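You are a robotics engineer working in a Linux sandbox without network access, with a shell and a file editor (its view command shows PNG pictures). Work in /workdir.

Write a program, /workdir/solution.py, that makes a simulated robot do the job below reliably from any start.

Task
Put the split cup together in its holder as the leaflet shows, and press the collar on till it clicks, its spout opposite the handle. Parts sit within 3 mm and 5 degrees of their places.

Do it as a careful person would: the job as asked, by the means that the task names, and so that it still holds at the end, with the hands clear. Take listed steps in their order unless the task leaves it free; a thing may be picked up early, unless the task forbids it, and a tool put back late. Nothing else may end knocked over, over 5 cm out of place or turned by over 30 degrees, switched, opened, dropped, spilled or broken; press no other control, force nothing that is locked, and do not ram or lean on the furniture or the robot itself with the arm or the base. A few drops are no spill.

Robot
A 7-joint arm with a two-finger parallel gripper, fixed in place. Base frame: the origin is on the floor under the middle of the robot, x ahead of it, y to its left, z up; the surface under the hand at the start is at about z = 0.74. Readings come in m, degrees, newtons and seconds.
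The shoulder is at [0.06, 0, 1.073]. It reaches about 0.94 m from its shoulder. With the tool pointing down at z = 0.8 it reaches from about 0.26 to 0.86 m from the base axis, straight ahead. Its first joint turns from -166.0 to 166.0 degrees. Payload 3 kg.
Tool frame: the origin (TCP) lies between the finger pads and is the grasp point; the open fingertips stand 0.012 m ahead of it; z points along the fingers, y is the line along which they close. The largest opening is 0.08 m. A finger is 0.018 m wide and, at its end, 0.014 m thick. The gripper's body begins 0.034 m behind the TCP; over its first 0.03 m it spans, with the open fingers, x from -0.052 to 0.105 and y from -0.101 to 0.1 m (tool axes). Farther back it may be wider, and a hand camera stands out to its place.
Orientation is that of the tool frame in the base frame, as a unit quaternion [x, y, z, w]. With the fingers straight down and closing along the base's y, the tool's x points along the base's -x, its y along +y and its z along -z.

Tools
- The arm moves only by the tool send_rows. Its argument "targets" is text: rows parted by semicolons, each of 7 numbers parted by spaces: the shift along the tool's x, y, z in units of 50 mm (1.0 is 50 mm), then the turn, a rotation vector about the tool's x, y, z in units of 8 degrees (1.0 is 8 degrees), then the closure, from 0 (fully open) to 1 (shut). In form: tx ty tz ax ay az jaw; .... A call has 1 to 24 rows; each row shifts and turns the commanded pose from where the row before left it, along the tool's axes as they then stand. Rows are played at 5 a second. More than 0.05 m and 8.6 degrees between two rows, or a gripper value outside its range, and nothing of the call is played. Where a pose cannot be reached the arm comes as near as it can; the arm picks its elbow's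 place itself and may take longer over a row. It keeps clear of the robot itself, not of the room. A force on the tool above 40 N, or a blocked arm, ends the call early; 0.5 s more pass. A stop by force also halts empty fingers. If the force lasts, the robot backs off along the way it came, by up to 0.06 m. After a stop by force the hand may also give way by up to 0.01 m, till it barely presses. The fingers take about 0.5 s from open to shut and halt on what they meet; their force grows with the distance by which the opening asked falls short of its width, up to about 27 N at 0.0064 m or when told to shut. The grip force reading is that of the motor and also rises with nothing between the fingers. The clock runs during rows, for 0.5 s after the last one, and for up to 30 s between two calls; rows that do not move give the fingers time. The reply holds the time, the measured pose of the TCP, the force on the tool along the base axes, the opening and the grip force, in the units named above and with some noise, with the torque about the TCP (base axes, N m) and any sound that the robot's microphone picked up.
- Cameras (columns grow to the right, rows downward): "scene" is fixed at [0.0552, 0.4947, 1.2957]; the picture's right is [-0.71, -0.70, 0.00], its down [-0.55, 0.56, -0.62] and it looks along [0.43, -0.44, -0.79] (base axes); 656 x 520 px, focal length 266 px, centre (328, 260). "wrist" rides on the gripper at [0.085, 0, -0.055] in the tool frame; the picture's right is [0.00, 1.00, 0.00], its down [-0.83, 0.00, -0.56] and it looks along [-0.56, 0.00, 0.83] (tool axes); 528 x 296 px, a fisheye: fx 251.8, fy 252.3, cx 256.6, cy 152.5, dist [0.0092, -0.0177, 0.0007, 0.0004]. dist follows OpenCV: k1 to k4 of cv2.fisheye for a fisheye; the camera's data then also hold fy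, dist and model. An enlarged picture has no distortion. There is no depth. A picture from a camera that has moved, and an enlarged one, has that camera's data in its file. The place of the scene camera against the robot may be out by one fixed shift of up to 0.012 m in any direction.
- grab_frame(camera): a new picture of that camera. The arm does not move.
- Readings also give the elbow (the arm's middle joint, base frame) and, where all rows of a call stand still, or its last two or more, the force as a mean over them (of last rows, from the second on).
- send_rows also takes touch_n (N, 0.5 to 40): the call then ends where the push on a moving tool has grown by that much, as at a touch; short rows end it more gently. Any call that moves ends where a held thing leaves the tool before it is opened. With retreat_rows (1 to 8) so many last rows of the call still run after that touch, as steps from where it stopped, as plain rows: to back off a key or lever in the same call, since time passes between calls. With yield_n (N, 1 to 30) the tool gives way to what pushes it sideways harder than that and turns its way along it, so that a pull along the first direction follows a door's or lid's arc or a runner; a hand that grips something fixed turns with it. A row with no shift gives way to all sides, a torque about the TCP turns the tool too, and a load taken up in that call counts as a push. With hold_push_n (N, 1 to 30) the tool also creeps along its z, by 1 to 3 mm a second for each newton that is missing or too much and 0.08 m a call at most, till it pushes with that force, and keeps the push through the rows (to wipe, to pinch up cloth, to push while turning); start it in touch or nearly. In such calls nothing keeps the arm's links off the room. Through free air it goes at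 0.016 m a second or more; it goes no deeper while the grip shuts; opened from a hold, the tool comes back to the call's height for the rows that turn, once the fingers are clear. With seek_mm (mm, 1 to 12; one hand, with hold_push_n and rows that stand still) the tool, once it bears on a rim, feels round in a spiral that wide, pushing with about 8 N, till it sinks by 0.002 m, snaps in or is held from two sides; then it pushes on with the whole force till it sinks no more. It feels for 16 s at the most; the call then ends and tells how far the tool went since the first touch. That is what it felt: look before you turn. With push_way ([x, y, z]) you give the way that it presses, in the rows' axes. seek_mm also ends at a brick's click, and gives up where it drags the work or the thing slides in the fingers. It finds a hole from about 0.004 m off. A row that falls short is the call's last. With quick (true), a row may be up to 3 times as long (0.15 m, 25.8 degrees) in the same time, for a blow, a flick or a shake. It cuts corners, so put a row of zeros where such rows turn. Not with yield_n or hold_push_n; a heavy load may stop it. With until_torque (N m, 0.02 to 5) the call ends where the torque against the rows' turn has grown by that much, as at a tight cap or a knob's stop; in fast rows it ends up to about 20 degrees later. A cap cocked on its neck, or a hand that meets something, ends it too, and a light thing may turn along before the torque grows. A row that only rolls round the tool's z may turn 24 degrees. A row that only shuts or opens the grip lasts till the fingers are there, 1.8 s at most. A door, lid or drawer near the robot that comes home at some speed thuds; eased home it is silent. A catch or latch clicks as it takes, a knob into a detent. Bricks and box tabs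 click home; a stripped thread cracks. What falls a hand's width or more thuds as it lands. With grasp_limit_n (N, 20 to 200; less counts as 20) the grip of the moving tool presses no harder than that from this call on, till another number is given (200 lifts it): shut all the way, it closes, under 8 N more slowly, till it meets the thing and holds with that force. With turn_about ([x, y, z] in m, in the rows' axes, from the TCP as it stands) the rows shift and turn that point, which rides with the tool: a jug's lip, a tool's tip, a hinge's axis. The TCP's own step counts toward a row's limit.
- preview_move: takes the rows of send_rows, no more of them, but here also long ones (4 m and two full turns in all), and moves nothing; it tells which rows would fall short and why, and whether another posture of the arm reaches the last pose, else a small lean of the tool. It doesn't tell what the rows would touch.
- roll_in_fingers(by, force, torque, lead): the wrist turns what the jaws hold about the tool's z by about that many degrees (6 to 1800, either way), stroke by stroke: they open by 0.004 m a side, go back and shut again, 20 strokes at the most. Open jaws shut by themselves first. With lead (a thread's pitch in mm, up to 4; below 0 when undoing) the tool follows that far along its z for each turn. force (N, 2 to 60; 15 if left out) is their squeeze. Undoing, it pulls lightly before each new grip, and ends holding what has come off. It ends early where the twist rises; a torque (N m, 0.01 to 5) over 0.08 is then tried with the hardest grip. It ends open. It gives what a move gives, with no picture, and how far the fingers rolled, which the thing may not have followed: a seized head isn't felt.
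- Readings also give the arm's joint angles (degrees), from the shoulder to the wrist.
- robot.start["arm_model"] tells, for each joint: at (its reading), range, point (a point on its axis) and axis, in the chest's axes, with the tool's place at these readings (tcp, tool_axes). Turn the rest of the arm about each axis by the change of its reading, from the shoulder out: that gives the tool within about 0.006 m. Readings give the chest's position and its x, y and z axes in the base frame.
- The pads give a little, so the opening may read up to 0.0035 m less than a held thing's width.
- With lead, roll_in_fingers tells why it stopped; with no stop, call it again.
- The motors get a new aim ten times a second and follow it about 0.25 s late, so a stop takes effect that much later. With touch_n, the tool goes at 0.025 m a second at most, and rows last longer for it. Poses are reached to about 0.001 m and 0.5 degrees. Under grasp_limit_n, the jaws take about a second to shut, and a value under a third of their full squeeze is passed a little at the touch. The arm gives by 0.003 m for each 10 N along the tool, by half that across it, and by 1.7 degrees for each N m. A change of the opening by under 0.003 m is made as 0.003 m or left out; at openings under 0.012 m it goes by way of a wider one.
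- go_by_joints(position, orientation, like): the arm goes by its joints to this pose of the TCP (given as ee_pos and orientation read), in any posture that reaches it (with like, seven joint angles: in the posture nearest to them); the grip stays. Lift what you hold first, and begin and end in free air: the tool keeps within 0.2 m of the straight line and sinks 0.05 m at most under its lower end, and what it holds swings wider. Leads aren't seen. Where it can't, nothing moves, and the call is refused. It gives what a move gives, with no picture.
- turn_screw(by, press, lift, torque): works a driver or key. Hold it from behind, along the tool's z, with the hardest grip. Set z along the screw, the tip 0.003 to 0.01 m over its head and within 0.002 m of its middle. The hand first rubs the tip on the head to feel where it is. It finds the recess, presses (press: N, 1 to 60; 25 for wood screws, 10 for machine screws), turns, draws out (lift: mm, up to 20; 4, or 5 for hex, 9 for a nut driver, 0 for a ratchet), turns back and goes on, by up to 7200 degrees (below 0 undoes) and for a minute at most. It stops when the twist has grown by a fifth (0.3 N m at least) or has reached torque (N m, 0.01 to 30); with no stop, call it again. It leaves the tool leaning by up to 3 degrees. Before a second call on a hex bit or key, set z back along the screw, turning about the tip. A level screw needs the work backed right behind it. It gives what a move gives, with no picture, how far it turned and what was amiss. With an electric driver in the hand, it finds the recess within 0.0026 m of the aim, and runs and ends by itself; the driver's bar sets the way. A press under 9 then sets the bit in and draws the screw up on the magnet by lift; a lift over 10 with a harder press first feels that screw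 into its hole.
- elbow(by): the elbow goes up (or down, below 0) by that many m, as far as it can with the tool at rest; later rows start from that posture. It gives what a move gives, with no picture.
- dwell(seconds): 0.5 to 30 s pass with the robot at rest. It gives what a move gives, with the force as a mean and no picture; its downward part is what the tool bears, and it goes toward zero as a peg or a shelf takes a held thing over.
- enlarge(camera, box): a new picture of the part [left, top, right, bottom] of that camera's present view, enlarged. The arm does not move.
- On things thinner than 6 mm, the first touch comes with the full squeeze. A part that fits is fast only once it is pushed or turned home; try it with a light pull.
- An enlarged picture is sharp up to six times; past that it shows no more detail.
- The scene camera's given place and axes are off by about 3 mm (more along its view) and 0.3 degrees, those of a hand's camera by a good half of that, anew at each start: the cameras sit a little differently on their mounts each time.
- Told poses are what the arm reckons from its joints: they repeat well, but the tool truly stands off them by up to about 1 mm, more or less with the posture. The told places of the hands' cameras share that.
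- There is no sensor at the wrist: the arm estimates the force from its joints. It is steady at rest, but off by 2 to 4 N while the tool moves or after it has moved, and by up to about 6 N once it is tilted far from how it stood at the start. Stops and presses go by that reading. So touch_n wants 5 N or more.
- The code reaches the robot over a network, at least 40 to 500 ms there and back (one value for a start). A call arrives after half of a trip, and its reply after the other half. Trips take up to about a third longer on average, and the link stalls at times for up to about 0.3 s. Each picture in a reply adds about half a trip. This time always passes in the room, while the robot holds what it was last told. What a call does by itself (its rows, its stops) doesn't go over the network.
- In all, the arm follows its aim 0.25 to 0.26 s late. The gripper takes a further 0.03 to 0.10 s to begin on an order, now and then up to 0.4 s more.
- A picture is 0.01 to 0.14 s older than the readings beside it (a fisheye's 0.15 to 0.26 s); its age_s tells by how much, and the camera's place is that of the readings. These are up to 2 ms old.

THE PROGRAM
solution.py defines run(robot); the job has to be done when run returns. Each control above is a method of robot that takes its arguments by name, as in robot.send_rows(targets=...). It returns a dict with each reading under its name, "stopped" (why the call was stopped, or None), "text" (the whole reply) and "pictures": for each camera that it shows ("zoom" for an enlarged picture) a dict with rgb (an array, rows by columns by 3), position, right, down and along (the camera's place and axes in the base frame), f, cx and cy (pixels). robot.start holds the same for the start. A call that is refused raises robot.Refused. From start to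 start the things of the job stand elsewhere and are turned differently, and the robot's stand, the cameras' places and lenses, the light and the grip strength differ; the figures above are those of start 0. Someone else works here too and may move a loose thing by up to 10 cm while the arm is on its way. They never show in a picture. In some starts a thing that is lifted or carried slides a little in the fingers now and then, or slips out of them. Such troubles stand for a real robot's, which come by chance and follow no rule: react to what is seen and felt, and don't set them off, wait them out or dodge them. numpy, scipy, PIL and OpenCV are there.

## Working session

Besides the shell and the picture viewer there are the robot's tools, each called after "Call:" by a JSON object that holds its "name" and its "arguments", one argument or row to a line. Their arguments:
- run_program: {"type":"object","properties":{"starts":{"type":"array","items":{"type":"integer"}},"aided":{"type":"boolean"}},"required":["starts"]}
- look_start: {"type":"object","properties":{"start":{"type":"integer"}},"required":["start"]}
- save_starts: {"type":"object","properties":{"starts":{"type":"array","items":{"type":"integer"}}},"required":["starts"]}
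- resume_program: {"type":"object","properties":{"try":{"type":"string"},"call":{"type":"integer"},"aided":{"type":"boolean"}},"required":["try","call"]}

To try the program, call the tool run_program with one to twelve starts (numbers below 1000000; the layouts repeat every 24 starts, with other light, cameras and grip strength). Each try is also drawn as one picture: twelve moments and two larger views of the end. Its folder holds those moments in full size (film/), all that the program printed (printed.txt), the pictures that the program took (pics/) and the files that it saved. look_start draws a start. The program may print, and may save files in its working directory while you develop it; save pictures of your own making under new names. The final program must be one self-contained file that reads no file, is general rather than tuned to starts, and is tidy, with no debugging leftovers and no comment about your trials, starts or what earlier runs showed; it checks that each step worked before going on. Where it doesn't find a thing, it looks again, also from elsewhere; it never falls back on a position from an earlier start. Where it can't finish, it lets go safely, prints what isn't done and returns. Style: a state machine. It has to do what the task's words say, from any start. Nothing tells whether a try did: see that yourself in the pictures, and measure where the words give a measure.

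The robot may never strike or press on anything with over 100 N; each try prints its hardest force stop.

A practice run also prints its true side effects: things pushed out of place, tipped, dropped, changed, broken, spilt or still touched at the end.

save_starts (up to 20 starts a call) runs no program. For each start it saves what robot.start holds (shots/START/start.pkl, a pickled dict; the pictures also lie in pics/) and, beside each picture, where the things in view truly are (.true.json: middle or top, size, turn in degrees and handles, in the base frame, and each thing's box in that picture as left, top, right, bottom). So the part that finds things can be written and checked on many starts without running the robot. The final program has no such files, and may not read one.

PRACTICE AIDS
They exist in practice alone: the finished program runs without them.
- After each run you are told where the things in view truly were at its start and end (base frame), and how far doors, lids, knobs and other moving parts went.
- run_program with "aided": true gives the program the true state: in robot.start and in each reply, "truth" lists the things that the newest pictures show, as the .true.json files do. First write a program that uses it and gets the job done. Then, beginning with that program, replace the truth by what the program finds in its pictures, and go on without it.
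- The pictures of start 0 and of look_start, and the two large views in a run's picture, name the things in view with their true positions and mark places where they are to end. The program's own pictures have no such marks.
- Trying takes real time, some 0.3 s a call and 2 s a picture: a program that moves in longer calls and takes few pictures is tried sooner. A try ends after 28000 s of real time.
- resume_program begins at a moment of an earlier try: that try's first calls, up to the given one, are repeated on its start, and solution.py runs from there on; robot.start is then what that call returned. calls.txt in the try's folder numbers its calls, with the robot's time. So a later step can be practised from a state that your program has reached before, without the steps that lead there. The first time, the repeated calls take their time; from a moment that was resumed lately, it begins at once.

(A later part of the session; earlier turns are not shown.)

```bash
cd /workdir; ls; wc -l src/*.py; cat dev/build.sh; cp -r src src_v3 2>/dev/null; ls runs | tail -20
```

```text
dev
pics
runs
shots
solution.py
src
src_v1
src_v2
start0
tmp
  143 src/a_geometry.py
  199 src/b_view.py
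  162 src/c_find.py
  173 src/d_arm.py
  238 src/e_parts.py
  609 src/f_job.py
 1524 total
#!/bin/sh
# dev/build.sh [final]
cd /workdir; cat src/*.py > solution.py
[ "$1" = final ] || cat dev/tail.py >> solution.py
python3 -c "import solution" && rm -rf __pycache__; wc -l solution.py
044_start1
044_start10
044_start3
044_start4
044_start5
044_start6
044_start7
044_start8
044_start9
045_start1
045_start10
045_start7
046_start0
046_start1
046_start2
046_start3
046_start5
046_start6
046_start7
046_start9
```

```bash
cd /workdir; cat src/a_geometry.py src/b_view.py
```

```text
"""Put the split cup together: five dividers, the handle, and the collar pressed on till it clicks.

Parts are found by fitting their outlines to pictures of the wrist camera. A state machine (Job)
takes each part through finding, grasping, checking the hold, fitting and checking the result.
Lengths are in metres and angles in degrees; part drawings are written in millimetres.
"""
import copy
import itertools
from collections import Counter
from contextlib import suppress
from dataclasses import dataclass, replace

import cv2
import numpy as np
from scipy.ndimage import map_coordinates
from scipy.spatial.transform import Rotation

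MM = 0.001
UP = np.array([0.0, 0.0, 1.0])


# ---------------------------------------------------------------- poses (4 x 4 matrices)

def pose(position=(0, 0, 0), rotation=np.eye(3)):
    matrix = np.eye(4)
    matrix[:3, :3], matrix[:3, 3] = rotation, position
    return matrix


def turn(x=0.0, y=0.0, z=0.0):
    """The rotation matrix of a rotation vector."""
    return Rotation.from_rotvec([x, y, z], degrees=True).as_matrix()


def rotation_vector(rotation):
    return Rotation.from_matrix(rotation).as_rotvec(degrees=True)


def inverse(frame):
    return np.linalg.inv(frame)


def place(frame, points):
    """Points given in a frame, in the frame's parent."""
    return np.asarray(points) @ frame[:3, :3].T + frame[:3, 3]


def shifted(frame, by):
    return pose(frame[:3, 3] + by, frame[:3, :3])


def spun(frame, yaw):
    """A frame turned about its own z."""
    return frame @ pose(rotation=turn(z=yaw))


def turned_about(frame, rotation, pivot):
    return pose(pivot + rotation @ (frame[:3, 3] - pivot), rotation @ frame[:3, :3])


def moved(frame, change):
    """A frame shifted (mm) and turned along and about its own axes."""
    return frame @ pose(change[:3] * MM, turn(*change[3:]))


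def change_between(before, after):
    step = inverse(before) @ after
    return np.r_[step[:3, 3] / MM, Rotation.from_matrix(step[:3, :3]).as_rotvec(degrees=True)]


def heading(yaw):
    return np.array([np.cos(np.radians(yaw)), np.sin(np.radians(yaw)), 0.0])


def bearing(vector):
    return float(np.degrees(np.arctan2(vector[1], vector[0])))


def wrap(angle, middle=0.0, period=360.0):
    return (angle - middle + period / 2) % period - period / 2 + middle


def length(vector):
    return float(np.linalg.norm(vector))


def angle_between(a, b):
    return float(np.degrees(np.arctan2(length(np.cross(a, b)), np.dot(a, b))))


# ---------------------------------------------------------------- shapes (lists of convex solids)

def box(xs, ys, zs, bevel=0.0):
    """The corners of a box, its edges cut back by a bevel."""
    corners = np.array(list(itertools.product(xs, ys, zs)), float)
    if bevel:
        inward = np.sign(corners.mean(0) - corners) * bevel
        corners = np.vstack([corners + inward * keep for keep in 1 - np.eye(3)])
    return corners * MM


def ring(radii, zs, first=0.0, last=360.0, step=7.5):
    """A ring, or an arc of one, as a row of wedges."""
    angles = np.radians(np.linspace(first, last, round((last - first) / step) + 1))
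    return [np.array([(r * np.cos(a), r * np.sin(a), z) for a in pair for r in radii for z in zs]) * MM
            for pair in zip(angles, angles[1:])]


def both_sides(solid):
    return [solid, solid * (1, -1, 1)]


def prism(outline, zs):
    return np.array([(x, y, z) for x, y in outline for z in zs]) * MM


def divider_shape(size):
    """A plate whose two lower corners are cut off."""
    half = size / 2
    return [np.vstack([box((-half, half), (-1.5, 1.5), (3, 58)), box((3 - half, half - 3), (-1.5, 1.5), (0,))])]


# A part's frame lies in the middle of its foot; x runs the way that the cup's x does when it is fitted.
HANDLE_SHAPE = [box((-23, -19.5), (-8, 8), (0, 32), 0.45), box((-20.5, -10.5), (-3.9, 3.9), (2, 32), 0.4),
                box((-12, 22.5), (-6.8, 6.8), (21.3, 32), 1.15), box((13, 22.5), (-6.8, 6.8), (0.3, 30), 1.15)]
COLLAR_SHAPE = (ring((53.75, 56.75), (0, 23.7), -157.5, 157.5) + ring((53.75, 56.75), (0, 11.5), 157.5, 202.5)
                + ring((46, 55), (7.9, 11.5)) + [box((55, 64), (-11.4, 11.4), (0, 11.5), 0.5)]
                + both_sides(prism([(-50.3, 21.2), (-51.7, 23.6), (-71, 8.2), (-72.4, 10.6)], (8, 23.7)))
                + [prism([(-50.3, 21.2), (-50.3, -21.2), (-71.9, 9), (-71.9, -9)], (9, 11.5))])

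# The cup's frame lies in the middle of its rim, x toward the handle's slot.
CUP_BODY = [np.vstack(ring((53,), (-50, 0)))]
CUP_RIM = [np.vstack(pair) for pair in zip(ring((50, 52.2), (0,), step=5), ring((53.15,), (-1,), step=5))]
SLOT_BLOCK = [box((52, 61), (-11.5, 11.5), (-44.5, -8.5))]
SLOT_FACES = (both_sides(box((53.5, 61), (8.55, 11.5), (-8.5,))) + both_sides(box((58.25, 61), (4.55, 8.55), (-8.5,)))
              + both_sides(box((61,), (4.55, 11.5), (-44.5, -8.5))) + [box((61,), (-11.5, 11.5), (-44.5, -41.5))])


def finger_shape(opening):
    """Both fingers, in the tool's frame."""
    gap = opening / 2 / MM
    link = np.array([(x, gap + y, z) for x in (-10, 10) for y, z in ((8, -8), (15, -8), (17, -34), (32, -34))])
    return both_sides(box((-9, 9), (gap, gap + 14), (-9, 10))) + both_sides(link * MM)


# ---------------------------------------------------------------- pictures

# Colours as (hue, its tolerance, least saturation, most saturation), with the white put right.
PURPLE, RED = (275, 45, 0.22, 2), (12, 12, 0.62, 2)
YELLOW, TEAL = (50, 14, 0.58, 2), (172, 28, 0.18, 2)
BROWN, GREY = (24, 6, 0.35, 0.65), (0, 360, -1, 0.16)
BARE_WOOD = (38, 6.5, 0.2, 0.5)


class View:
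    """A picture and its camera, with the colour cast (white) taken out."""

    def __init__(self, picture, white, origin=None):
        self.rgb = cv2.GaussianBlur((picture["rgb"] / white).astype(np.float32), (0, 0), 0.7)
        self.hsv = cv2.cvtColor(self.rgb / 255, cv2.COLOR_RGB2HSV)
        self.size = self.rgb.shape[:2]
        self.hidden = np.zeros(self.size, bool)
        self.origin = np.asarray(picture["position"] if origin is None else origin, float)
        self.axes = np.array([picture["right"], picture["down"], picture["along"]], float)
        self.focal = np.array([picture["f"], picture.get("fy", picture["f"])], float)
        self.centre = np.array([picture["cx"], picture["cy"]], float) - 0.5
        self.fisheye = picture["dist"] if picture.get("model") == "fisheye" else None
        self.maps = {}

    def likeness(self, colour):
        """How much each pixel has this colour, from 0 to 1."""
        if colour not in self.maps:
            hue, tolerance, least, most = colour
            h, s, v = np.moveaxis(self.hsv, -1, 0)
            margins = [(tolerance - abs(wrap(h - hue))) / 4, (s - least) / 0.08, (most - s) / 0.08, (v - 0.07) / 0.04]
            self.maps[colour] = np.clip(np.min(margins, 0) + 0.5, 0, 1)
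        return self.maps[colour]

    def radius(self, angle):
        """How far from the centre, in focal lengths, a ray at this angle to the axis falls."""
        if self.fisheye is None:
            return np.tan(np.minimum(angle, 1.5))
        return angle * np.polyval([*self.fisheye[::-1], 1.0], angle ** 2)

    def project(self, points):
        local = (np.asarray(points) - self.origin) @ self.axes.T
        aside = np.linalg.norm(local[..., :2], axis=-1, keepdims=True) + 1e-12
        angle = np.minimum(np.arctan2(aside, local[..., 2:]), 1.6)
        return self.centre + self.focal * self.radius(angle) * local[..., :2] / aside

    def on_level(self, pixel, z):
        """The point at height z that a pixel shows, or None if it looks past that level."""
        aside = (np.asarray(pixel, float) - self.centre) / self.focal + 1e-9
        angles = np.linspace(0, 1.45, 600)
        angle = np.interp(length(aside), self.radius(angles), angles)
        ray = np.r_[np.sin(angle) * aside / length(aside), np.cos(angle)] @ self.axes
        return self.origin + ray * (z - self.origin[2]) / ray[2] if ray[2] < -0.2 else None

    def scale(self, point):
        """Pixels to the metre at a point."""
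        return self.focal[0] / length(point - self.origin)

    def shows(self, pixels):
        within = ((pixels >= 2) & (pixels <= np.array(self.size[::-1]) - 3)).all(-1)
        return within & (sample(self.hidden.view(np.uint8), pixels) < 0.5)

    def draw(self, solids, frame):
        """The mask that solids cover, and the hull of each as (corner numbers, pixels)."""
        mask, hulls = np.zeros(self.size, np.uint8), []
        pixels = self.project(place(frame, np.vstack(solids))).astype(np.float32)
        for corners in np.split(pixels, np.cumsum([len(solid) for solid in solids])[:-1]):
            order = cv2.convexHull(corners, returnPoints=False)[:, 0]
            cv2.fillConvexPoly(mask, np.rint(corners[order] * 16).astype(np.int32), 1, shift=4)
            hulls.append((order, corners[order]))
        return mask, hulls

    def without(self, solids, frame):
        """The same view with what these solids cover left out of all measuring."""
        view = copy.copy(self)
        view.hidden = self.hidden | (grown(self.draw(solids, frame)[0], 4) > 0)
        return view

    def share(self, colour, mask):
        """How much of a mask has this colour."""
        return float(self.likeness(colour)[mask > 0].mean()) if mask.any() else 0.0

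    def outline(self, solids, frame):
        """Points on the visible outline of solids, in their own frame, and its outward normals."""
        mask, hulls = self.draw(solids, frame)
        ends = np.vstack([np.stack([solid[order], solid[np.roll(order, -1)]], 1)
                          for solid, (order, _) in zip(solids, hulls)])
        runs = np.vstack([np.roll(corners, -1, 0) - corners for _, corners in hulls])
        spans = np.linalg.norm(runs, axis=1) + 1e-9
        counts = np.clip(np.rint(spans / 3), 0, 60).astype(int)
        edge = np.repeat(np.arange(len(counts)), counts)
        share = (np.arange(len(edge)) - np.repeat(np.cumsum(counts) - counts, counts) + 0.5) / counts[edge]
        points = ends[edge, 0] + share[:, None] * (ends[edge, 1] - ends[edge, 0])
        normals = (runs[:, ::-1] * (1, -1) / spans[:, None])[edge]
        pixels = self.project(place(frame, points))
        keep = self.shows(pixels) & (sample(mask, pixels + 2.2 * normals) < 0.3)
        return points[keep], normals[keep]

    def edges(self, pixels, normals, colour, reach):
        """Where along each normal the thing ends, and how clearly. With no colour: where it gets darker."""
        steps = np.arange(-reach - 3, reach + 4)
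        line = pixels[:, None] + steps[:, None] * normals[:, None]
        rgb = sample(self.rgb, line)
        slope = np.linalg.norm(rgb[:, 2:] - rgb[:, :-2], axis=-1)
        if colour is None:
            level = np.log(rgb.sum(-1) + 30)
            drop = (level[:, 2:-4] - level[:, 4:-2]) * 6
        else:
            level = sample(self.likeness(colour), line)
            drop = np.maximum(level[:, :-6], level[:, 1:-5]) - np.minimum(level[:, 5:-1], level[:, 6:])
        peak = (slope[:, 2:-2] >= slope[:, 1:-3]) & (slope[:, 2:-2] >= slope[:, 3:-1])
        clear = np.clip(drop, 0, 1) * peak * slope[:, 2:-2] / (slope[:, 2:-2] + 12) * self.shows(line[:, 3:-3])
        best = np.argmax(clear * np.exp(-0.5 * (steps[3:-3] / reach) ** 2), 1)
        rows = np.arange(len(best))
        before, at, after = (slope[rows, best + k] for k in (1, 2, 3))
        between = np.clip((after - before) / (2 * np.maximum(2 * at - before - after, 1e-6)), -0.5, 0.5)
        return steps[3:-3][best] + between, clear[rows, best]


def sample(image, pixels):
    """Values of a picture at pixels given as (..., 2), between the pixels' centres too."""
    if image.ndim == 3:
        return np.stack([sample(image[..., channel], pixels) for channel in range(3)], -1)
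    return map_coordinates(image, [pixels[..., 1], pixels[..., 0]], np.float32, order=1, mode="nearest")


def grown(mask, by):
    return cv2.dilate(mask, cv2.getStructuringElement(cv2.MORPH_ELLIPSE, (2 * by + 1, 2 * by + 1)))


def white_of(picture):
    """The colour cast of a picture, from its bright and nearly grey pixels."""
    rgb = cv2.blur(picture["rgb"].astype(np.float32), (5, 5)).reshape(-1, 3)
    rgb = rgb[(rgb.min(1) > 80) & (rgb.max(1) < 250)]
    white = np.ones(3)
    for limit in (0.26, 0.18, 0.12):
        even = rgb / white
        pale = rgb[even.min(1) > (1 - limit) * even.max(1)]
        if len(pale) > 200:
            white = np.median(pale / pale.mean(1, keepdims=True), 0)
    return white


# ---------------------------------------------------------------- fitting shapes to pictures

def fit(views, solids, colour, guess, spread, reach=4.0):
    """Moves a guessed pose till the solids' outline lies on edges of the pictures.

    The spread tells how far the guess may be off along (mm) and about its own axes, the reach how
    far (mm) to look for edges at first. Gives the pose and the share of the outline that was found.
    """
    change, spread, support = np.zeros(6), np.asarray(spread, float), 0.0
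    for stage in (1, 1, 0.6, 0.35, 0.2, 0):
        frame, marks = moved(guess, change), []
        for view in views:
            points, normals = view.outline(solids, frame)
            pixels = view.project(place(frame, points))
            span = int(np.clip(reach * MM * stage * view.scale(frame[:3, 3]), 3, 40))
            offsets, clear = view.edges(pixels, normals, colour, span)
            # A long straight edge counts for little more than a short one.
            shares = 1 / ((normals @ normals.T > 0.97).sum(1) + 8)
            marks.append((view, points, normals, (pixels * normals).sum(1) + offsets, clear, shares, 0 * shares + span))
        targets, clear, shares, spans = (np.concatenate([mark[k] for mark in marks]) for k in (3, 4, 5, 6))
        if len(targets) < 12:
            return guess, 0.0

        def misses(trial):
            return targets - np.concatenate([(view.project(place(moved(guess, trial), points)) * normals).sum(1)
                                             for view, points, normals, *_ in marks])

        miss = misses(change)
        slopes = np.stack([(miss - misses(change + 0.05 * axis)) / 0.05 for axis in np.eye(6)], 1)
        step = np.zeros(6)
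        for softness in (1, 0.6, 0.35, 0.35):
            weights = 25 * shares * clear / (1 + ((miss - slopes @ step) / (softness * spans)) ** 2) ** 2
            weighted = slopes.T * weights
            step = np.linalg.solve(weighted @ slopes + np.diag(spread ** -2), weighted @ miss - change / spread ** 2)
        change += step
        support = float(np.average((clear > 0.15) & (abs(miss - slopes @ step) < 1.5), weights=shares))
    return moved(guess, change), support


def best_fit(view, solids, colour, guesses, spread, reach=3.0):
    """The best of the fits that begin at several guesses."""
    return max((fit([view], solids, colour, guess, spread, reach) for guess in guesses), key=lambda trial: trial[1])


def stencil(view, solids, frame):
    """Weights that add up to 1 over the solids and to -1 over a band around them."""
    mask = view.draw(solids, frame)[0]
    band = grown(mask, int(np.clip(3 * MM * view.scale(frame[:3, 3]), 2, 12))) - mask
    mask, band = mask * ~view.hidden, band * ~view.hidden
    return (mask / max(mask.sum(), 1) - band / max(band.sum(), 1)).astype(np.float32)


def agreement(view, solids, colour, frame):
    """1 where the colour fills the solids' outline and no more, 0 where it has nothing to do with it."""
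    return float((stencil(view, solids, frame) * view.likeness(colour)).sum())
```

```bash
cd /workdir; cat src/c_find.py
```

```text
# ---------------------------------------------------------------- finding the cup

TABLE_Z = 0.74
RIM_Z = TABLE_Z + 0.068
HOLDER_Z = TABLE_Z + 0.018
BLOCK_Z = TABLE_Z + 0.022


def spot_cup(view):
    """The middle of a grey disc of the cup's size in a brown holder, or None."""
    cell = 0.004
    xs, ys = np.meshgrid(np.arange(-0.9, 1.0, cell), np.arange(-0.95, 0.95, cell))
    radii = np.hypot(*np.meshgrid(*[np.arange(-18, 19) * cell] * 2))
    disc, band = radii < 0.050, (radii > 0.057) & (radii < 0.067)

    def mean_over(area, colour, z):
        pixels = view.project(np.dstack([xs, ys, np.full_like(xs, z)]))
        level = sample(view.likeness(colour), pixels) * view.shows(pixels)
        return cv2.filter2D(level, -1, area / area.sum())

    rim = mean_over(disc, GREY, RIM_Z) - mean_over(band, GREY, RIM_Z)
    score = rim * np.minimum(mean_over(band, BROWN, HOLDER_Z) / 0.3, 1)
    best = np.unravel_index(np.argmax(score), score.shape)
    return np.array([xs[best], ys[best], RIM_Z]) if score[best] > 0.3 else None


def fit_rim(view, cup, reach=4.0, rise=1.0):
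    """The cup's pose with its place measured anew, and how much of the rim bears that out."""
    return fit([view], CUP_RIM, None, cup, (reach, reach, rise, 0.1, 0.1, 0.01), reach)


def spot_slot(views, middle):
    """The cup's yaw, roughly: the side on which something grey stands out from its body."""
    clear = [(view, grown(view.draw(CUP_BODY, pose(middle))[0], 3) == 0) for view in views]

    def greyness(yaw):
        masks = [(view, free & (view.draw(SLOT_BLOCK, pose(middle, turn(z=yaw)))[0] > 0)) for view, free in clear]
        return sum((view.likeness(GREY)[mask] - 0.6).sum() for view, mask in masks)

    return max(range(0, 360, 3), key=greyness)


def fit_slot(view, cup, doubt):
    """The cup's pose with its yaw measured on the handle's slot, and how much of the slot bears that out."""
    guesses = [spun(cup, yaw) for yaw in range(-doubt, doubt + 1)]
    turned, support = best_fit(view, SLOT_FACES, None, guesses, (0.1, 0.05, 0.1, 0.01, 0.01, 2), 1.0)
    return pose(cup[:3, 3], turn(z=bearing(turned[:3, 0]))), support


# ---------------------------------------------------------------- finding loose parts

@dataclass(eq=False)
class Rest:
    """A way for a part to stand or lie: what shows of it, how it is turned, and the height it rests on."""
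    shape: list
    rotation: np.ndarray
    level: float
    yaws: range = range(0, 360, 10)
    spread: tuple = (5, 5, 0.6, 0.3, 0.3, 8)

    def at(self, spot, yaw):
        """The part's pose when the middle of what shows of it lies over a spot."""
        rotation = turn(z=yaw) @ self.rotation
        corners = np.vstack(self.shape) @ rotation.T
        middle = rotation @ middle_of(self.shape)
        return pose([spot[0] - middle[0], spot[1] - middle[1], self.level - corners[:, 2].min()], rotation)


@dataclass
class Sighting:
    rest: Rest
    pose: np.ndarray
    score: float

    @property
    def middle(self):
        return place(self.pose, middle_of(self.rest.shape))

    @property
    def upright(self):
        """The pose without the lean that a slot allows: fingers that lean would wedge the part in it."""
        return turned_about(self.pose, turn(z=bearing(self.pose[:3, 0])) @ self.pose[:3, :3].T, self.middle)


def middle_of(solids):
    corners = np.vstack(solids)
    return (corners.min(0) + corners.max(0)) / 2


def patches(view, colour, least_area):
    """The middles (pixels) of the patches of a colour that aren't printed on white paper."""
    coloured = np.uint8((view.likeness(colour) > 0.5) & ~view.hidden)
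    count, labels, stats, middles = cv2.connectedComponentsWithStats(coloured)
    for label in range(1, count):
        spot = view.on_level(middles[label], TABLE_Z + 0.02)
        if spot is None or stats[label, cv2.CC_STAT_AREA] < least_area * view.scale(spot) ** 2:
            continue
        mask = np.uint8(labels == label)
        around = (grown(mask, 6) > grown(mask, 3)) & ~view.hidden
        if view.share(GREY, around) < 0.6:
            yield middles[label]


def match(view, colour, rest, pixel):
    """Poses near a pixel in which a part fits the colour there, the best first."""
    height = place(rest.at((0, 0), 0), middle_of(rest.shape))[2]
    spot = view.on_level(pixel, height)
    if spot is None:
        return []
    slack = int(0.035 * view.scale(spot))
    level = np.pad(view.likeness(colour), slack)
    found = []
    for yaw in rest.yaws:
        weights = stencil(view, rest.shape, rest.at(spot, yaw))
        left, top, wide, high = cv2.boundingRect(np.uint8(weights != 0))
        if not wide:
            continue
        scores = cv2.matchTemplate(level[top:top + high + 2 * slack, left:left + wide + 2 * slack],
                                   weights[top:top + high, left:left + wide], cv2.TM_CCORR)
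        _, score, _, where = cv2.minMaxLoc(scores)
        there = view.on_level(pixel + np.array(where) - slack, height)
        if there is not None:
            found.append(Sighting(rest, rest.at(there, yaw), score))
    return sorted(found, key=lambda sighting: -sighting.score)


def tumbled_poses(views, solids, colour, spot):
    """Poses near a spot, however turned, in which solids cover much of their colour and little else; the best first."""
    random = np.random.default_rng(int(views[0].rgb.sum()))
    middle = middle_of(solids)
    owners = [solids[number] for number in np.linspace(0, len(solids) - 1, 60).round().astype(int)]
    points = np.array([random.dirichlet(np.full(len(solid), 1.5 / len(solid))) @ solid for solid in owners]) - middle
    levels = [cv2.GaussianBlur(view.likeness(colour) * ~view.hidden, (0, 0), MM * view.scale(spot)) for view in views]

    def merit(guesses):
        clouds = guesses[:, None, :3] + points @ Rotation.from_rotvec(guesses[:, 3:]).as_matrix().transpose(0, 2, 1)
        fills, areas = [], []
        for view, level in zip(views, levels):
            pixels = view.project(clouds)
            scatter = pixels - pixels.mean(1, keepdims=True)
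            fills.append(sample(level, pixels) * (clouds[..., 2] > TABLE_Z - 3 * MM))
            areas.append(np.sqrt(abs(np.linalg.det(scatter.transpose(0, 2, 1) @ scatter))))
        return (np.mean(fills, 0) ** 2).mean(1) * np.mean(np.mean(fills, 2) * areas, 0) ** 0.5

    guesses = np.c_[spot + random.normal(0, 0.02, (2500, 3)), Rotation.random(2500, random).as_rotvec()]
    scores = merit(guesses)
    for stride in np.geomspace(1, 0.1, 240):
        trials = guesses + stride * random.normal(0, np.repeat([0.008, 0.25], 3), guesses.shape)
        trial_scores = merit(trials)
        better = trial_scores > scores
        guesses[better], scores[better] = trials[better], trial_scores[better]
        keep = np.argsort(-scores)[:max(int(0.97 * len(scores)), 40)]
        guesses, scores = guesses[keep], scores[keep]
    return [pose(guess[:3], turn(*np.degrees(guess[3:]))) @ pose(-middle) for guess in guesses]


def refined(views, colour, rest, guess):
    """A sighting fitted to pictures, scored by its colour and its outline alike."""
    frame, support = fit(views, rest.shape, colour, guess, rest.spread)
    return Sighting(rest, frame, (support + np.mean([agreement(view, rest.shape, colour, frame) for view in views])) / 2)
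```

```bash
cd /workdir; cat src/d_arm.py src/e_parts.py
```

```text
# ---------------------------------------------------------------- the arm

SHOULDER = np.array([0.06, 0.0, 1.073])
CAMERA_MOUNT = np.array([0.085, 0.0, -0.055])
FINGERS_DOWN = np.diag([-1.0, 1.0, -1.0])
EASY_YAWS = (-97, 178)
FULL_OPENING = 0.08
FINGERTIP = 0.012


def azimuth(point):
    return bearing(point - SHOULDER)


def downward(position, yaw):
    """The tool with its fingers straight down and its camera looking along a yaw."""
    return pose(position, turn(z=yaw) @ FINGERS_DOWN)


def yaw_and_tilt(tool):
    """The tool's yaw, counted within the wrist's range, and its tilt as a rotation vector."""
    back = -tool[:3, 2]
    axis = np.cross(UP, back)
    tilt = axis / max(length(axis), 1e-9) * angle_between(UP, back)
    return wrap(bearing(-turn(*-tilt) @ tool[:3, 0]), azimuth(tool[:3, 3]) + 45), tilt


def tilt_of(tool):
    return angle_between(tool[:3, 2], -UP)


def awkwardness(tool):
    """By how much the tool's yaw lies outside the range that the wrist takes with ease."""
    yaw = yaw_and_tilt(tool)[0] - azimuth(tool[:3, 3])
    return abs(yaw - np.clip(yaw, *EASY_YAWS))


def spare_reach(tool):
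    """How far the wrist stays short of the stretched arm's length."""
    flange = tool[:3, 3] - 0.2104 * tool[:3, 2] - SHOULDER
    along = flange @ tool[:3, 2]
    return 0.7193 - np.hypot(along, length(flange - along * tool[:3, 2]) - 0.088)


def within_reach(tool, pivot=None, stroke=0.0):
    """The tool, leaned outward about a pivot just so far that the arm reaches it and a stroke beyond."""
    pivot = tool[:3, 3] if pivot is None else pivot
    for lean in np.arange(0, 40, 0.25):
        leaned = turned_about(tool, turn(*heading(azimuth(pivot) - 90) * lean), pivot)
        if spare_reach(advanced(leaned, stroke)) > 0.004:
            break
    return leaned


def advanced(tool, by):
    return shifted(tool, by * tool[:3, 2])


def at_height(tool, z):
    return shifted(tool, (z - tool[2, 3]) * UP)


def path_between(start, target, step):
    """Poses along a straight line, with the wrist turning the way that keeps it within its range."""
    ends = np.array([np.r_[tool[:3, 3], np.hstack(yaw_and_tilt(tool))] for tool in (start, target)])
    way = ends[1] - ends[0]
    count = int(max(length(way[:3]) / step, (abs(way[3]) + length(way[4:])) / 7)) + 1
    return [turned_about(downward(row[:3], row[3]), turn(*row[4:]), row[:3])
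            for row in np.linspace(*ends, count + 1)[1:]]


class Mishap(Exception):
    """A move ended early: the arm was blocked or fell short, or what it held left the fingers."""


class Arm:
    """Moves the tool to poses of the base frame, and takes pictures with the wrist camera."""

    def __init__(self, robot):
        self.robot = robot
        self.read(robot.start)
        self.aim, self.opening, self.mount = self.tool, FULL_OPENING, CAMERA_MOUNT
        self.white = white_of(robot.start["pictures"]["wrist"])
        self.first_view, self.first_tool = View(robot.start["pictures"]["wrist"], self.white), self.tool

    def read(self, reply):
        self.tool = pose(reply["ee_pos"], Rotation.from_quat(reply["orientation"]).as_matrix())
        self.width, self.joints, self.heard = reply["width"], reply["joint angles"], str(reply.get("heard", ""))

    def rows(self, poses):
        steps = [change_between(before, after) for before, after in zip([self.aim, *poses], poses)]
        rows = [[*step[:3] / 50, *step[3:] / 8, 1 - self.opening / FULL_OPENING] for step in steps]
        return "; ".join(" ".join(f"{x:.5f}" for x in row) for row in rows)

    def play(self, poses, touch=None):
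        """Plays a row for each pose. Tells whether a touch of the given force ended them."""
        guard = {"touch_n": touch} if touch else {}
        for first in range(0, len(poses), 24):
            batch = poses[first:first + 24]
            reply = self.robot.send_rows(targets=self.rows(batch), **guard)
            self.read(reply)
            stopped = reply["stopped"] or ("fell short" if length(change_between(batch[-1], self.tool)) > 20 else "")
            self.aim = self.tool if stopped else batch[-1]
            if "as much as was asked" in stopped:
                return True
            if stopped:
                raise Mishap(stopped)
        return False

    def go(self, target, step=0.03, touch=None, pressing=False):
        """Moves straight to a pose and stands still. Tells whether a touch ended the move."""
        target = within_reach(target)
        touched = self.play([*path_between(self.aim, target, step), target], touch)
        if not touched and not pressing:
            # Rows are steps from the last aim, so what is known of that aim is kept true to the readings.
            miss = change_between(self.aim, self.tool)
            self.aim = moved(self.aim, miss * (0.4 if length(miss[:3]) < 1.5 else 1))
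        return touched

    def draw_along(self, by, push):
        """Moves sideways and all the while presses down on what the fingertips touch."""
        poses = [shifted(self.aim, by * share) for share in np.linspace(0, 1, 24)]
        self.read(self.robot.send_rows(targets=self.rows(poses), hold_push_n=push))
        self.aim = self.tool

    def can_go(self, *targets):
        """Whether the arm would reach these poses, one after the other."""
        return "fall short" not in self.robot.preview_move(targets=self.rows(targets))["text"]

    def unwind(self):
        """Takes the posture in which the arm stands in one upright plane, if there is a way to it."""
        ahead = azimuth(self.tool[:3, 3])
        with suppress(self.robot.Refused):
            self.read(self.robot.go_by_joints(
                position=self.tool[:3, 3].tolist(), orientation=Rotation.from_matrix(self.tool[:3, :3]).as_quat().tolist(),
                like=[ahead, -10, 0, 130, 0, 60, ahead - yaw_and_tilt(self.tool)[0]]))
            self.aim = self.tool

    def lift_elbow(self):
        """Takes the elbow as high as it goes with the tool at rest."""
        with suppress(self.robot.Refused):
            self.read(self.robot.elbow(by=0.3))

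    def rise(self, z):
        if self.aim[2, 3] < z - 0.005:
            self.go(at_height(self.aim, z))

    def travel(self, target):
        """Goes to a pose by way of a height at which the hand is clear of the work."""
        self.rise(min(target[2, 3], RIM_Z + 0.08))
        self.go(target)

    def set_opening(self, opening):
        self.opening = opening
        self.play([self.aim] * 2)

    def picture(self, points=None, margin=0.0):
        """The wrist camera's whole picture, or the enlarged part of it that holds the points and a margin."""
        if points is None:
            return self.robot.grab_frame(camera="wrist")["pictures"]["wrist"]
        points = place(self.first_tool @ inverse(self.tool), points)
        pixels, border = self.first_view.project(points), margin * self.first_view.scale(points.mean(0))
        size = np.array(self.first_view.size[::-1])
        low = np.clip(pixels.min(0) - border, 0, size - 40)
        high = np.clip(pixels.max(0) + border, low + 40, size)
        return self.robot.enlarge(camera="wrist", box=[int(x) for x in (*low, *high)])["pictures"]["zoom"]

    def look(self, solids=None, frame=None, margin=0.01):
        """A view of everything, or a close one of solids that stand at a pose."""
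        picture = self.picture() if solids is None else self.picture(place(frame, np.vstack(solids)), margin)
        return View(picture, self.white, place(self.tool, self.mount)).without(finger_shape(self.width), self.tool)


# ---------------------------------------------------------------- the parts

MISSING, ENTERED, SEATED = "missing", "entered", "seated"
HOVER_Z = RIM_Z + 0.05


@dataclass
class Grip:
    """A way to hold a part."""
    pose: np.ndarray        # of the tool, in the part's frame
    width: float            # of the part there
    opening: float          # of the fingers around it
    drawback: float = 0.0

    def squeezed(self, hold):
        """A part's pose in the tool once the fingers have centred it and laid its faces flat to their own."""
        faces = hold @ self.pose
        twist = turn(*np.degrees(np.cross(faces[:3, 1], (0, 1, 0))))
        return shifted(turned_about(hold, twist, faces[:3, 3]), np.array([0, -faces[1, 3], 0]))


@dataclass
class Plan:
    """How a part is to be moved: where it is, the grip on it, and where it goes."""
    stand: np.ndarray
    grip: Grip
    goal: np.ndarray

    @property
    def tool(self):
        return within_reach(self.stand @ self.grip.pose)

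    @property
    def hover(self):
        return downward((*self.tool[:2, 3], HOVER_Z), yaw_and_tilt(self.tool)[0])


class Part:
    """A part of the cup. Its seat is a pose in the cup's frame."""
    name: str
    colour: tuple
    shape: list
    held_shape: list        # what shows of it in its colour between the fingers
    least_area: float       # of its patch in a picture
    rest: Rest              # as it is laid out
    grips: list             # by which it can be fitted
    seat: np.ndarray
    height: float
    least_overlap: float    # with the fingers, for it to be carried on
    mouth: np.ndarray       # the point of it that enters first
    travel: float           # from entering to its seat
    least_depth: float      # before it may be let go
    play: float             # with which it enters
    grip_spread: tuple      # of its pose: as it is gripped,
    held_spread: tuple      # as it is carried,
    slid_spread: tuple      # and after sliding in the fingers
    lookalikes: list        # turns about its middle that change its look but little
    alike = (0,)            # yaws that leave it the same
    astray = False          # whether it may lie anyhow, after a slip

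    def sight(self, view, expected=None):
        """The best sighting of the part as it is laid out, or None; of two alike, the one near where it is expected."""
        def distance(sighting):
            return 0 if expected is None else length((sighting.middle - expected)[:2])

        def merit(sighting):
            return sighting.score - 4 * np.clip(distance(sighting), 0.015, 0.06)

        def best_from(seeds):
            rough = [sighting for seed in seeds for sighting in match(view, self.colour, self.rest, seed)[:3]]
            return [refined([view], self.colour, self.rest, sighting.pose)
                    for sighting in sorted(rough, key=merit)[-6:] if sighting.score > 0.2]

        found = best_from(patches(view, self.colour, self.least_area))
        again = ([max(found, key=merit).middle] if found else []) + ([] if expected is None else [expected])
        found += best_from(map(view.project, again))
        if found and expected is not None:
            found = [refined([view], self.colour, rest, guess) for rough in (max(found, key=merit), min(found, key=distance))
                     for rest, guess in self.close_guesses(rough.pose)]
        return max(found, key=merit, default=None)

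    def close_guesses(self, rough):
        """What a rough pose may turn out to be from close above."""
        return [(self.rest, rough)]

    def sight_anyhow(self, views, spot):
        """The best sighting of the part near a spot, however it lies."""
        anyhow = replace(self.rest, shape=self.shape, spread=(8, 8, 8, 15, 15, 15))

        def best_of(guesses):
            sightings = [refined(views, self.colour, anyhow, guess) for guess in guesses]
            return max(sightings, key=lambda one: sum(refined([view], self.colour, anyhow, one.pose).score for view in views))

        found = best_of(tumbled_poses(views, self.shape, self.colour, spot)[:24:3])
        middle = pose(middle_of(self.shape))
        found = best_of([found.pose @ middle @ pose(rotation=flip) @ inverse(middle) for flip in self.lookalikes])
        tidy = refined(views, self.colour, self.rest, self.rest.at(found.middle, bearing(found.pose[:3, 0])))
        return tidy if tidy.score > found.score - 0.05 else found

    def rescues(self, stand, cup, spot):
        """Plans that take the part from where it has fallen to a bare spot or onto the cup, nearer to being fitted."""
        raise NotImplementedError

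    def marks(self):
        """Points on the part that the hand has to stay clear of."""
        return np.vstack(self.shape)

    def deepest(self, hold):
        """How far the part is led in while it is held."""
        return self.travel + 2 * MM

    def settled(self, hold, grip):
        """A measured hold, put right where the fingers fix it better than a picture does."""
        return hold

    def overlap(self, hold):
        """How far the fingers reach down the part."""
        return self.height - place(inverse(hold), (0, 0, FINGERTIP))[2]

    def seating(self, view, cup, felt=False):
        """Whether the part is missing, has entered or is seated, by a picture and by whether it was felt to be home."""
        raise NotImplementedError


class Divider(Part):
    height, least_overlap = 58 * MM, 8 * MM
    mouth, travel, least_depth, play = np.zeros(3), 58 * MM, 8 * MM, 0.6 * MM
    least_area, alike = 1.2e-4, (0, 180)
    grips = [Grip(downward((0, 0, z * MM), 180), 3 * MM, 12 * MM, (z - 40) / 8) for z in (40, 48)]
    lookalikes = [turn(), turn(y=180)]
    grip_spread, held_spread, slid_spread = (2, 1, .05, 2, .1, 1), (.05, 1, .5, 1, .05, 1), (.05, 1, 5, 1, .05, 1)

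    def __init__(self, kind, colour, size, slot):
        self.name, self.colour, self.size, self.shape = f"{kind} divider", colour, size, divider_shape(size)
        self.seat = pose((0, slot * 17 * MM, -58 * MM))
        self.top = box((-size / 2, size / 2), (-1.5, 1.5), (58,))
        self.held_shape = [self.top, box((size / 2,), (-1.5, 1.5), (3, 58))]
        above_block = [box((-size / 2, size / 2), (-1.5, 1.5), (16, 58))]
        self.rest = Rest(above_block, np.eye(3), BLOCK_Z, range(0, 180, 3), (5, 5, 0.1, 1.5, 0.1, 8))

    def close_guesses(self, rough):
        return [(replace(self.rest, shape=shape), spun(rough, yaw) @ pose((x * MM, 0, 0)))
                for shape in (self.shape, self.held_shape) for yaw in self.alike for x in (0, -6, 6)]

    def rescues(self, stand, cup, spot):
        """Taken by its edges it goes flat onto the cup, jutting out; taken by its faces it is tipped onto the table."""
        half, middle = self.size / 2, pose(middle_of(self.shape))
        for face in (spun(stand, yaw) for yaw in self.alike):
            for x, yaw, side in itertools.product((0, -20, 20), (0, 180), (45, -45)):
                grip = Grip(middle @ pose(rotation=turn(x=-90)) @ downward((x * MM, 0, 10.5 * MM), yaw), 58 * MM, 70 * MM,
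                            abs(x) / 40)
                yield Plan(face, grip, cup @ pose((17 * heading(side) + 1.5 * UP) * MM, turn(z=side + 90) @ turn(x=90)))
            for (edge, reach, span), along, lean in itertools.product(
                    ((0, 29, half), (90, half, 29), (180, 29, half), (270, half, 29)), (-1, 0, 1), (-30, 0, 30)):
                tip = pose(rotation=turn(y=edge)) @ pose(np.array([along * (span - 12), 0, reach - 13]) * MM, turn(y=lean))
                grip = Grip(middle @ tip @ downward(FINGERTIP * UP, 0), 3 * MM, 13 * MM, 1 + abs(along) / 4)
                tipped = turn(x=25) @ FINGERS_DOWN @ grip.pose[:3, :3].T
                yield Plan(face, grip, Rest(self.shape, tipped, TABLE_Z).at(spot, azimuth(spot)))

    def marks(self):
        half = self.size / 2
        return np.array([(x, 0, z) for x in np.linspace(-half, half, 11) for z in np.linspace(0, 58, 7)]) * MM

    def deepest(self, hold):
        return self.height - self.overlap(hold) - 2 * MM

    def settled(self, hold, grip):
        return grip.squeezed(hold)

    def seating(self, view, cup, felt=False):
        millimetre, inside = view.scale(cup[:3, 3]) * MM, view.draw(CUP_BODY, cup)[0]
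        frames = [shifted(cup @ self.seat, rise * MM * UP) for rise in range(0, 50, 2)]
        tops = [view.draw([self.top], frame)[0] for frame in frames]
        bodies = [grown(view.draw(self.shape, frame)[0], round(1.5 * millimetre)) for frame in frames]
        bands = [inside * (grown(top, round(5 * millimetre)) > body) for top, body in zip(tops, bodies)]
        in_slot = [view.share(self.colour, top) > 0.25 and view.share(self.colour, band) < 0.12
                   for top, band in zip(tops, bands)]
        may_jut = max(view.share(self.colour, top > bodies[0]) for top in tops[2:]) > 0.15
        if in_slot[0] and (felt or not may_jut):
            return SEATED
        return ENTERED if any(in_slot) and not felt else MISSING


class Handle(Part):
    name, colour, least_area = "handle", PURPLE, 3e-4
    shape = held_shape = HANDLE_SHAPE
    rest = Rest(shape, np.eye(3), TABLE_Z)
    lookalikes = [turn(), turn(z=180)]
    seat = pose((77.15 * MM, 0, -41.5 * MM))
    height, least_overlap = 32 * MM, 7 * MM
    mouth, travel, least_depth, play = np.array([-21.25 * MM, 0, 0]), 33 * MM, 8 * MM, 0.3 * MM
    grips = [Grip(downward((1 * MM, 0, z * MM), yaw), 13.6 * MM, 32 * MM, (z - 20) / 10 + (180 - yaw) / 500)
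             for z in (20, 28, 36) for yaw in (180, 0)]
    grip_spread, held_spread, slid_spread = (2, .5, .05, 1, .1, 1), (.1, .3, .2, .3, .1, .3), (.5, .5, 5, 1, 1, 1)

    def rescues(self, stand, cup, spot):
        """Lying on its side it is taken by its ends, and swung over so far that it drops onto its feet."""
        for grip in self.grips:
            yield Plan(stand, grip, self.rest.at(spot, bearing(stand[:3, 0])))
        for side, yaw, way in itertools.product((1, -1), (90, -90), range(0, 360, 30)):
            ends = pose((0, side * 7 * MM, 28 * MM), turn(x=-68 * side)) @ downward((0, 0, 0), yaw)
            yield Plan(stand, Grip(ends, 45.5 * MM, 62 * MM), Rest(self.shape, turn(x=12 * side), TABLE_Z).at(spot, way))

    def seating(self, view, cup, felt=False):
        guesses = [shifted(cup @ self.seat, rise * MM * UP) for rise in (0, 10, 20)]
        support = best_fit(view, self.shape[2:], self.colour, guesses, (.5, 2, 5, 1, 1, 2))[1]
        return MISSING if support < 0.5 else SEATED if felt else ENTERED


class Collar(Part):
    name, colour, least_area = "collar", PURPLE, 1e-3
    shape = held_shape = COLLAR_SHAPE
    rest = Rest(shape, np.eye(3), TABLE_Z)
    lookalikes = [turn(z=yaw) @ turn(x=flip) for yaw in range(0, 360, 20) for flip in (0, 180)]
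    seat = pose((0, 0, -7.5 * MM))
    height, least_overlap = 23.7 * MM, 7.5 * MM
    mouth, travel, least_depth, play = np.zeros(3), 7.5 * MM, 4 * MM, 0.4 * MM
    grips = [Grip(downward((55.25 * heading(angle) + 24.7 * UP) * MM, angle + side), 3 * MM, 16 * MM)
             for angle in range(-140, 141, 10) for side in (90, -90)]
    grip_spread, held_spread, slid_spread = (2, 2, .5, 2, 2, 2), (1, 1, 1, 1.5, 1.5, 1.5), (2, 2, 5, 3, 3, 2)

    def rescues(self, stand, cup, spot):
        return [Plan(stand, grip, self.rest.at(spot, bearing(stand[:3, 0]))) for grip in self.grips]

    def seating(self, view, cup, felt=False):
        seat = cup @ self.seat
        found, support = fit([view], self.shape, self.colour, seat, (1, 1, 2, 2, 2, 3))
        miss = change_between(seat, found)
        in_place = support > 0.6 and length(miss[:3]) < 3 and length(miss[3:]) < 4
        return MISSING if not in_place else SEATED if felt else ENTERED


def parts_in_order():
    """The parts in the order of the leaflet."""
    return [Divider("long", RED, 99, 0), Divider("medium", TEAL, 92, 1), Divider("medium", TEAL, 92, -1),
            Divider("short", YELLOW, 69, 2), Divider("short", YELLOW, 69, -2), Handle(), Collar()]
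```

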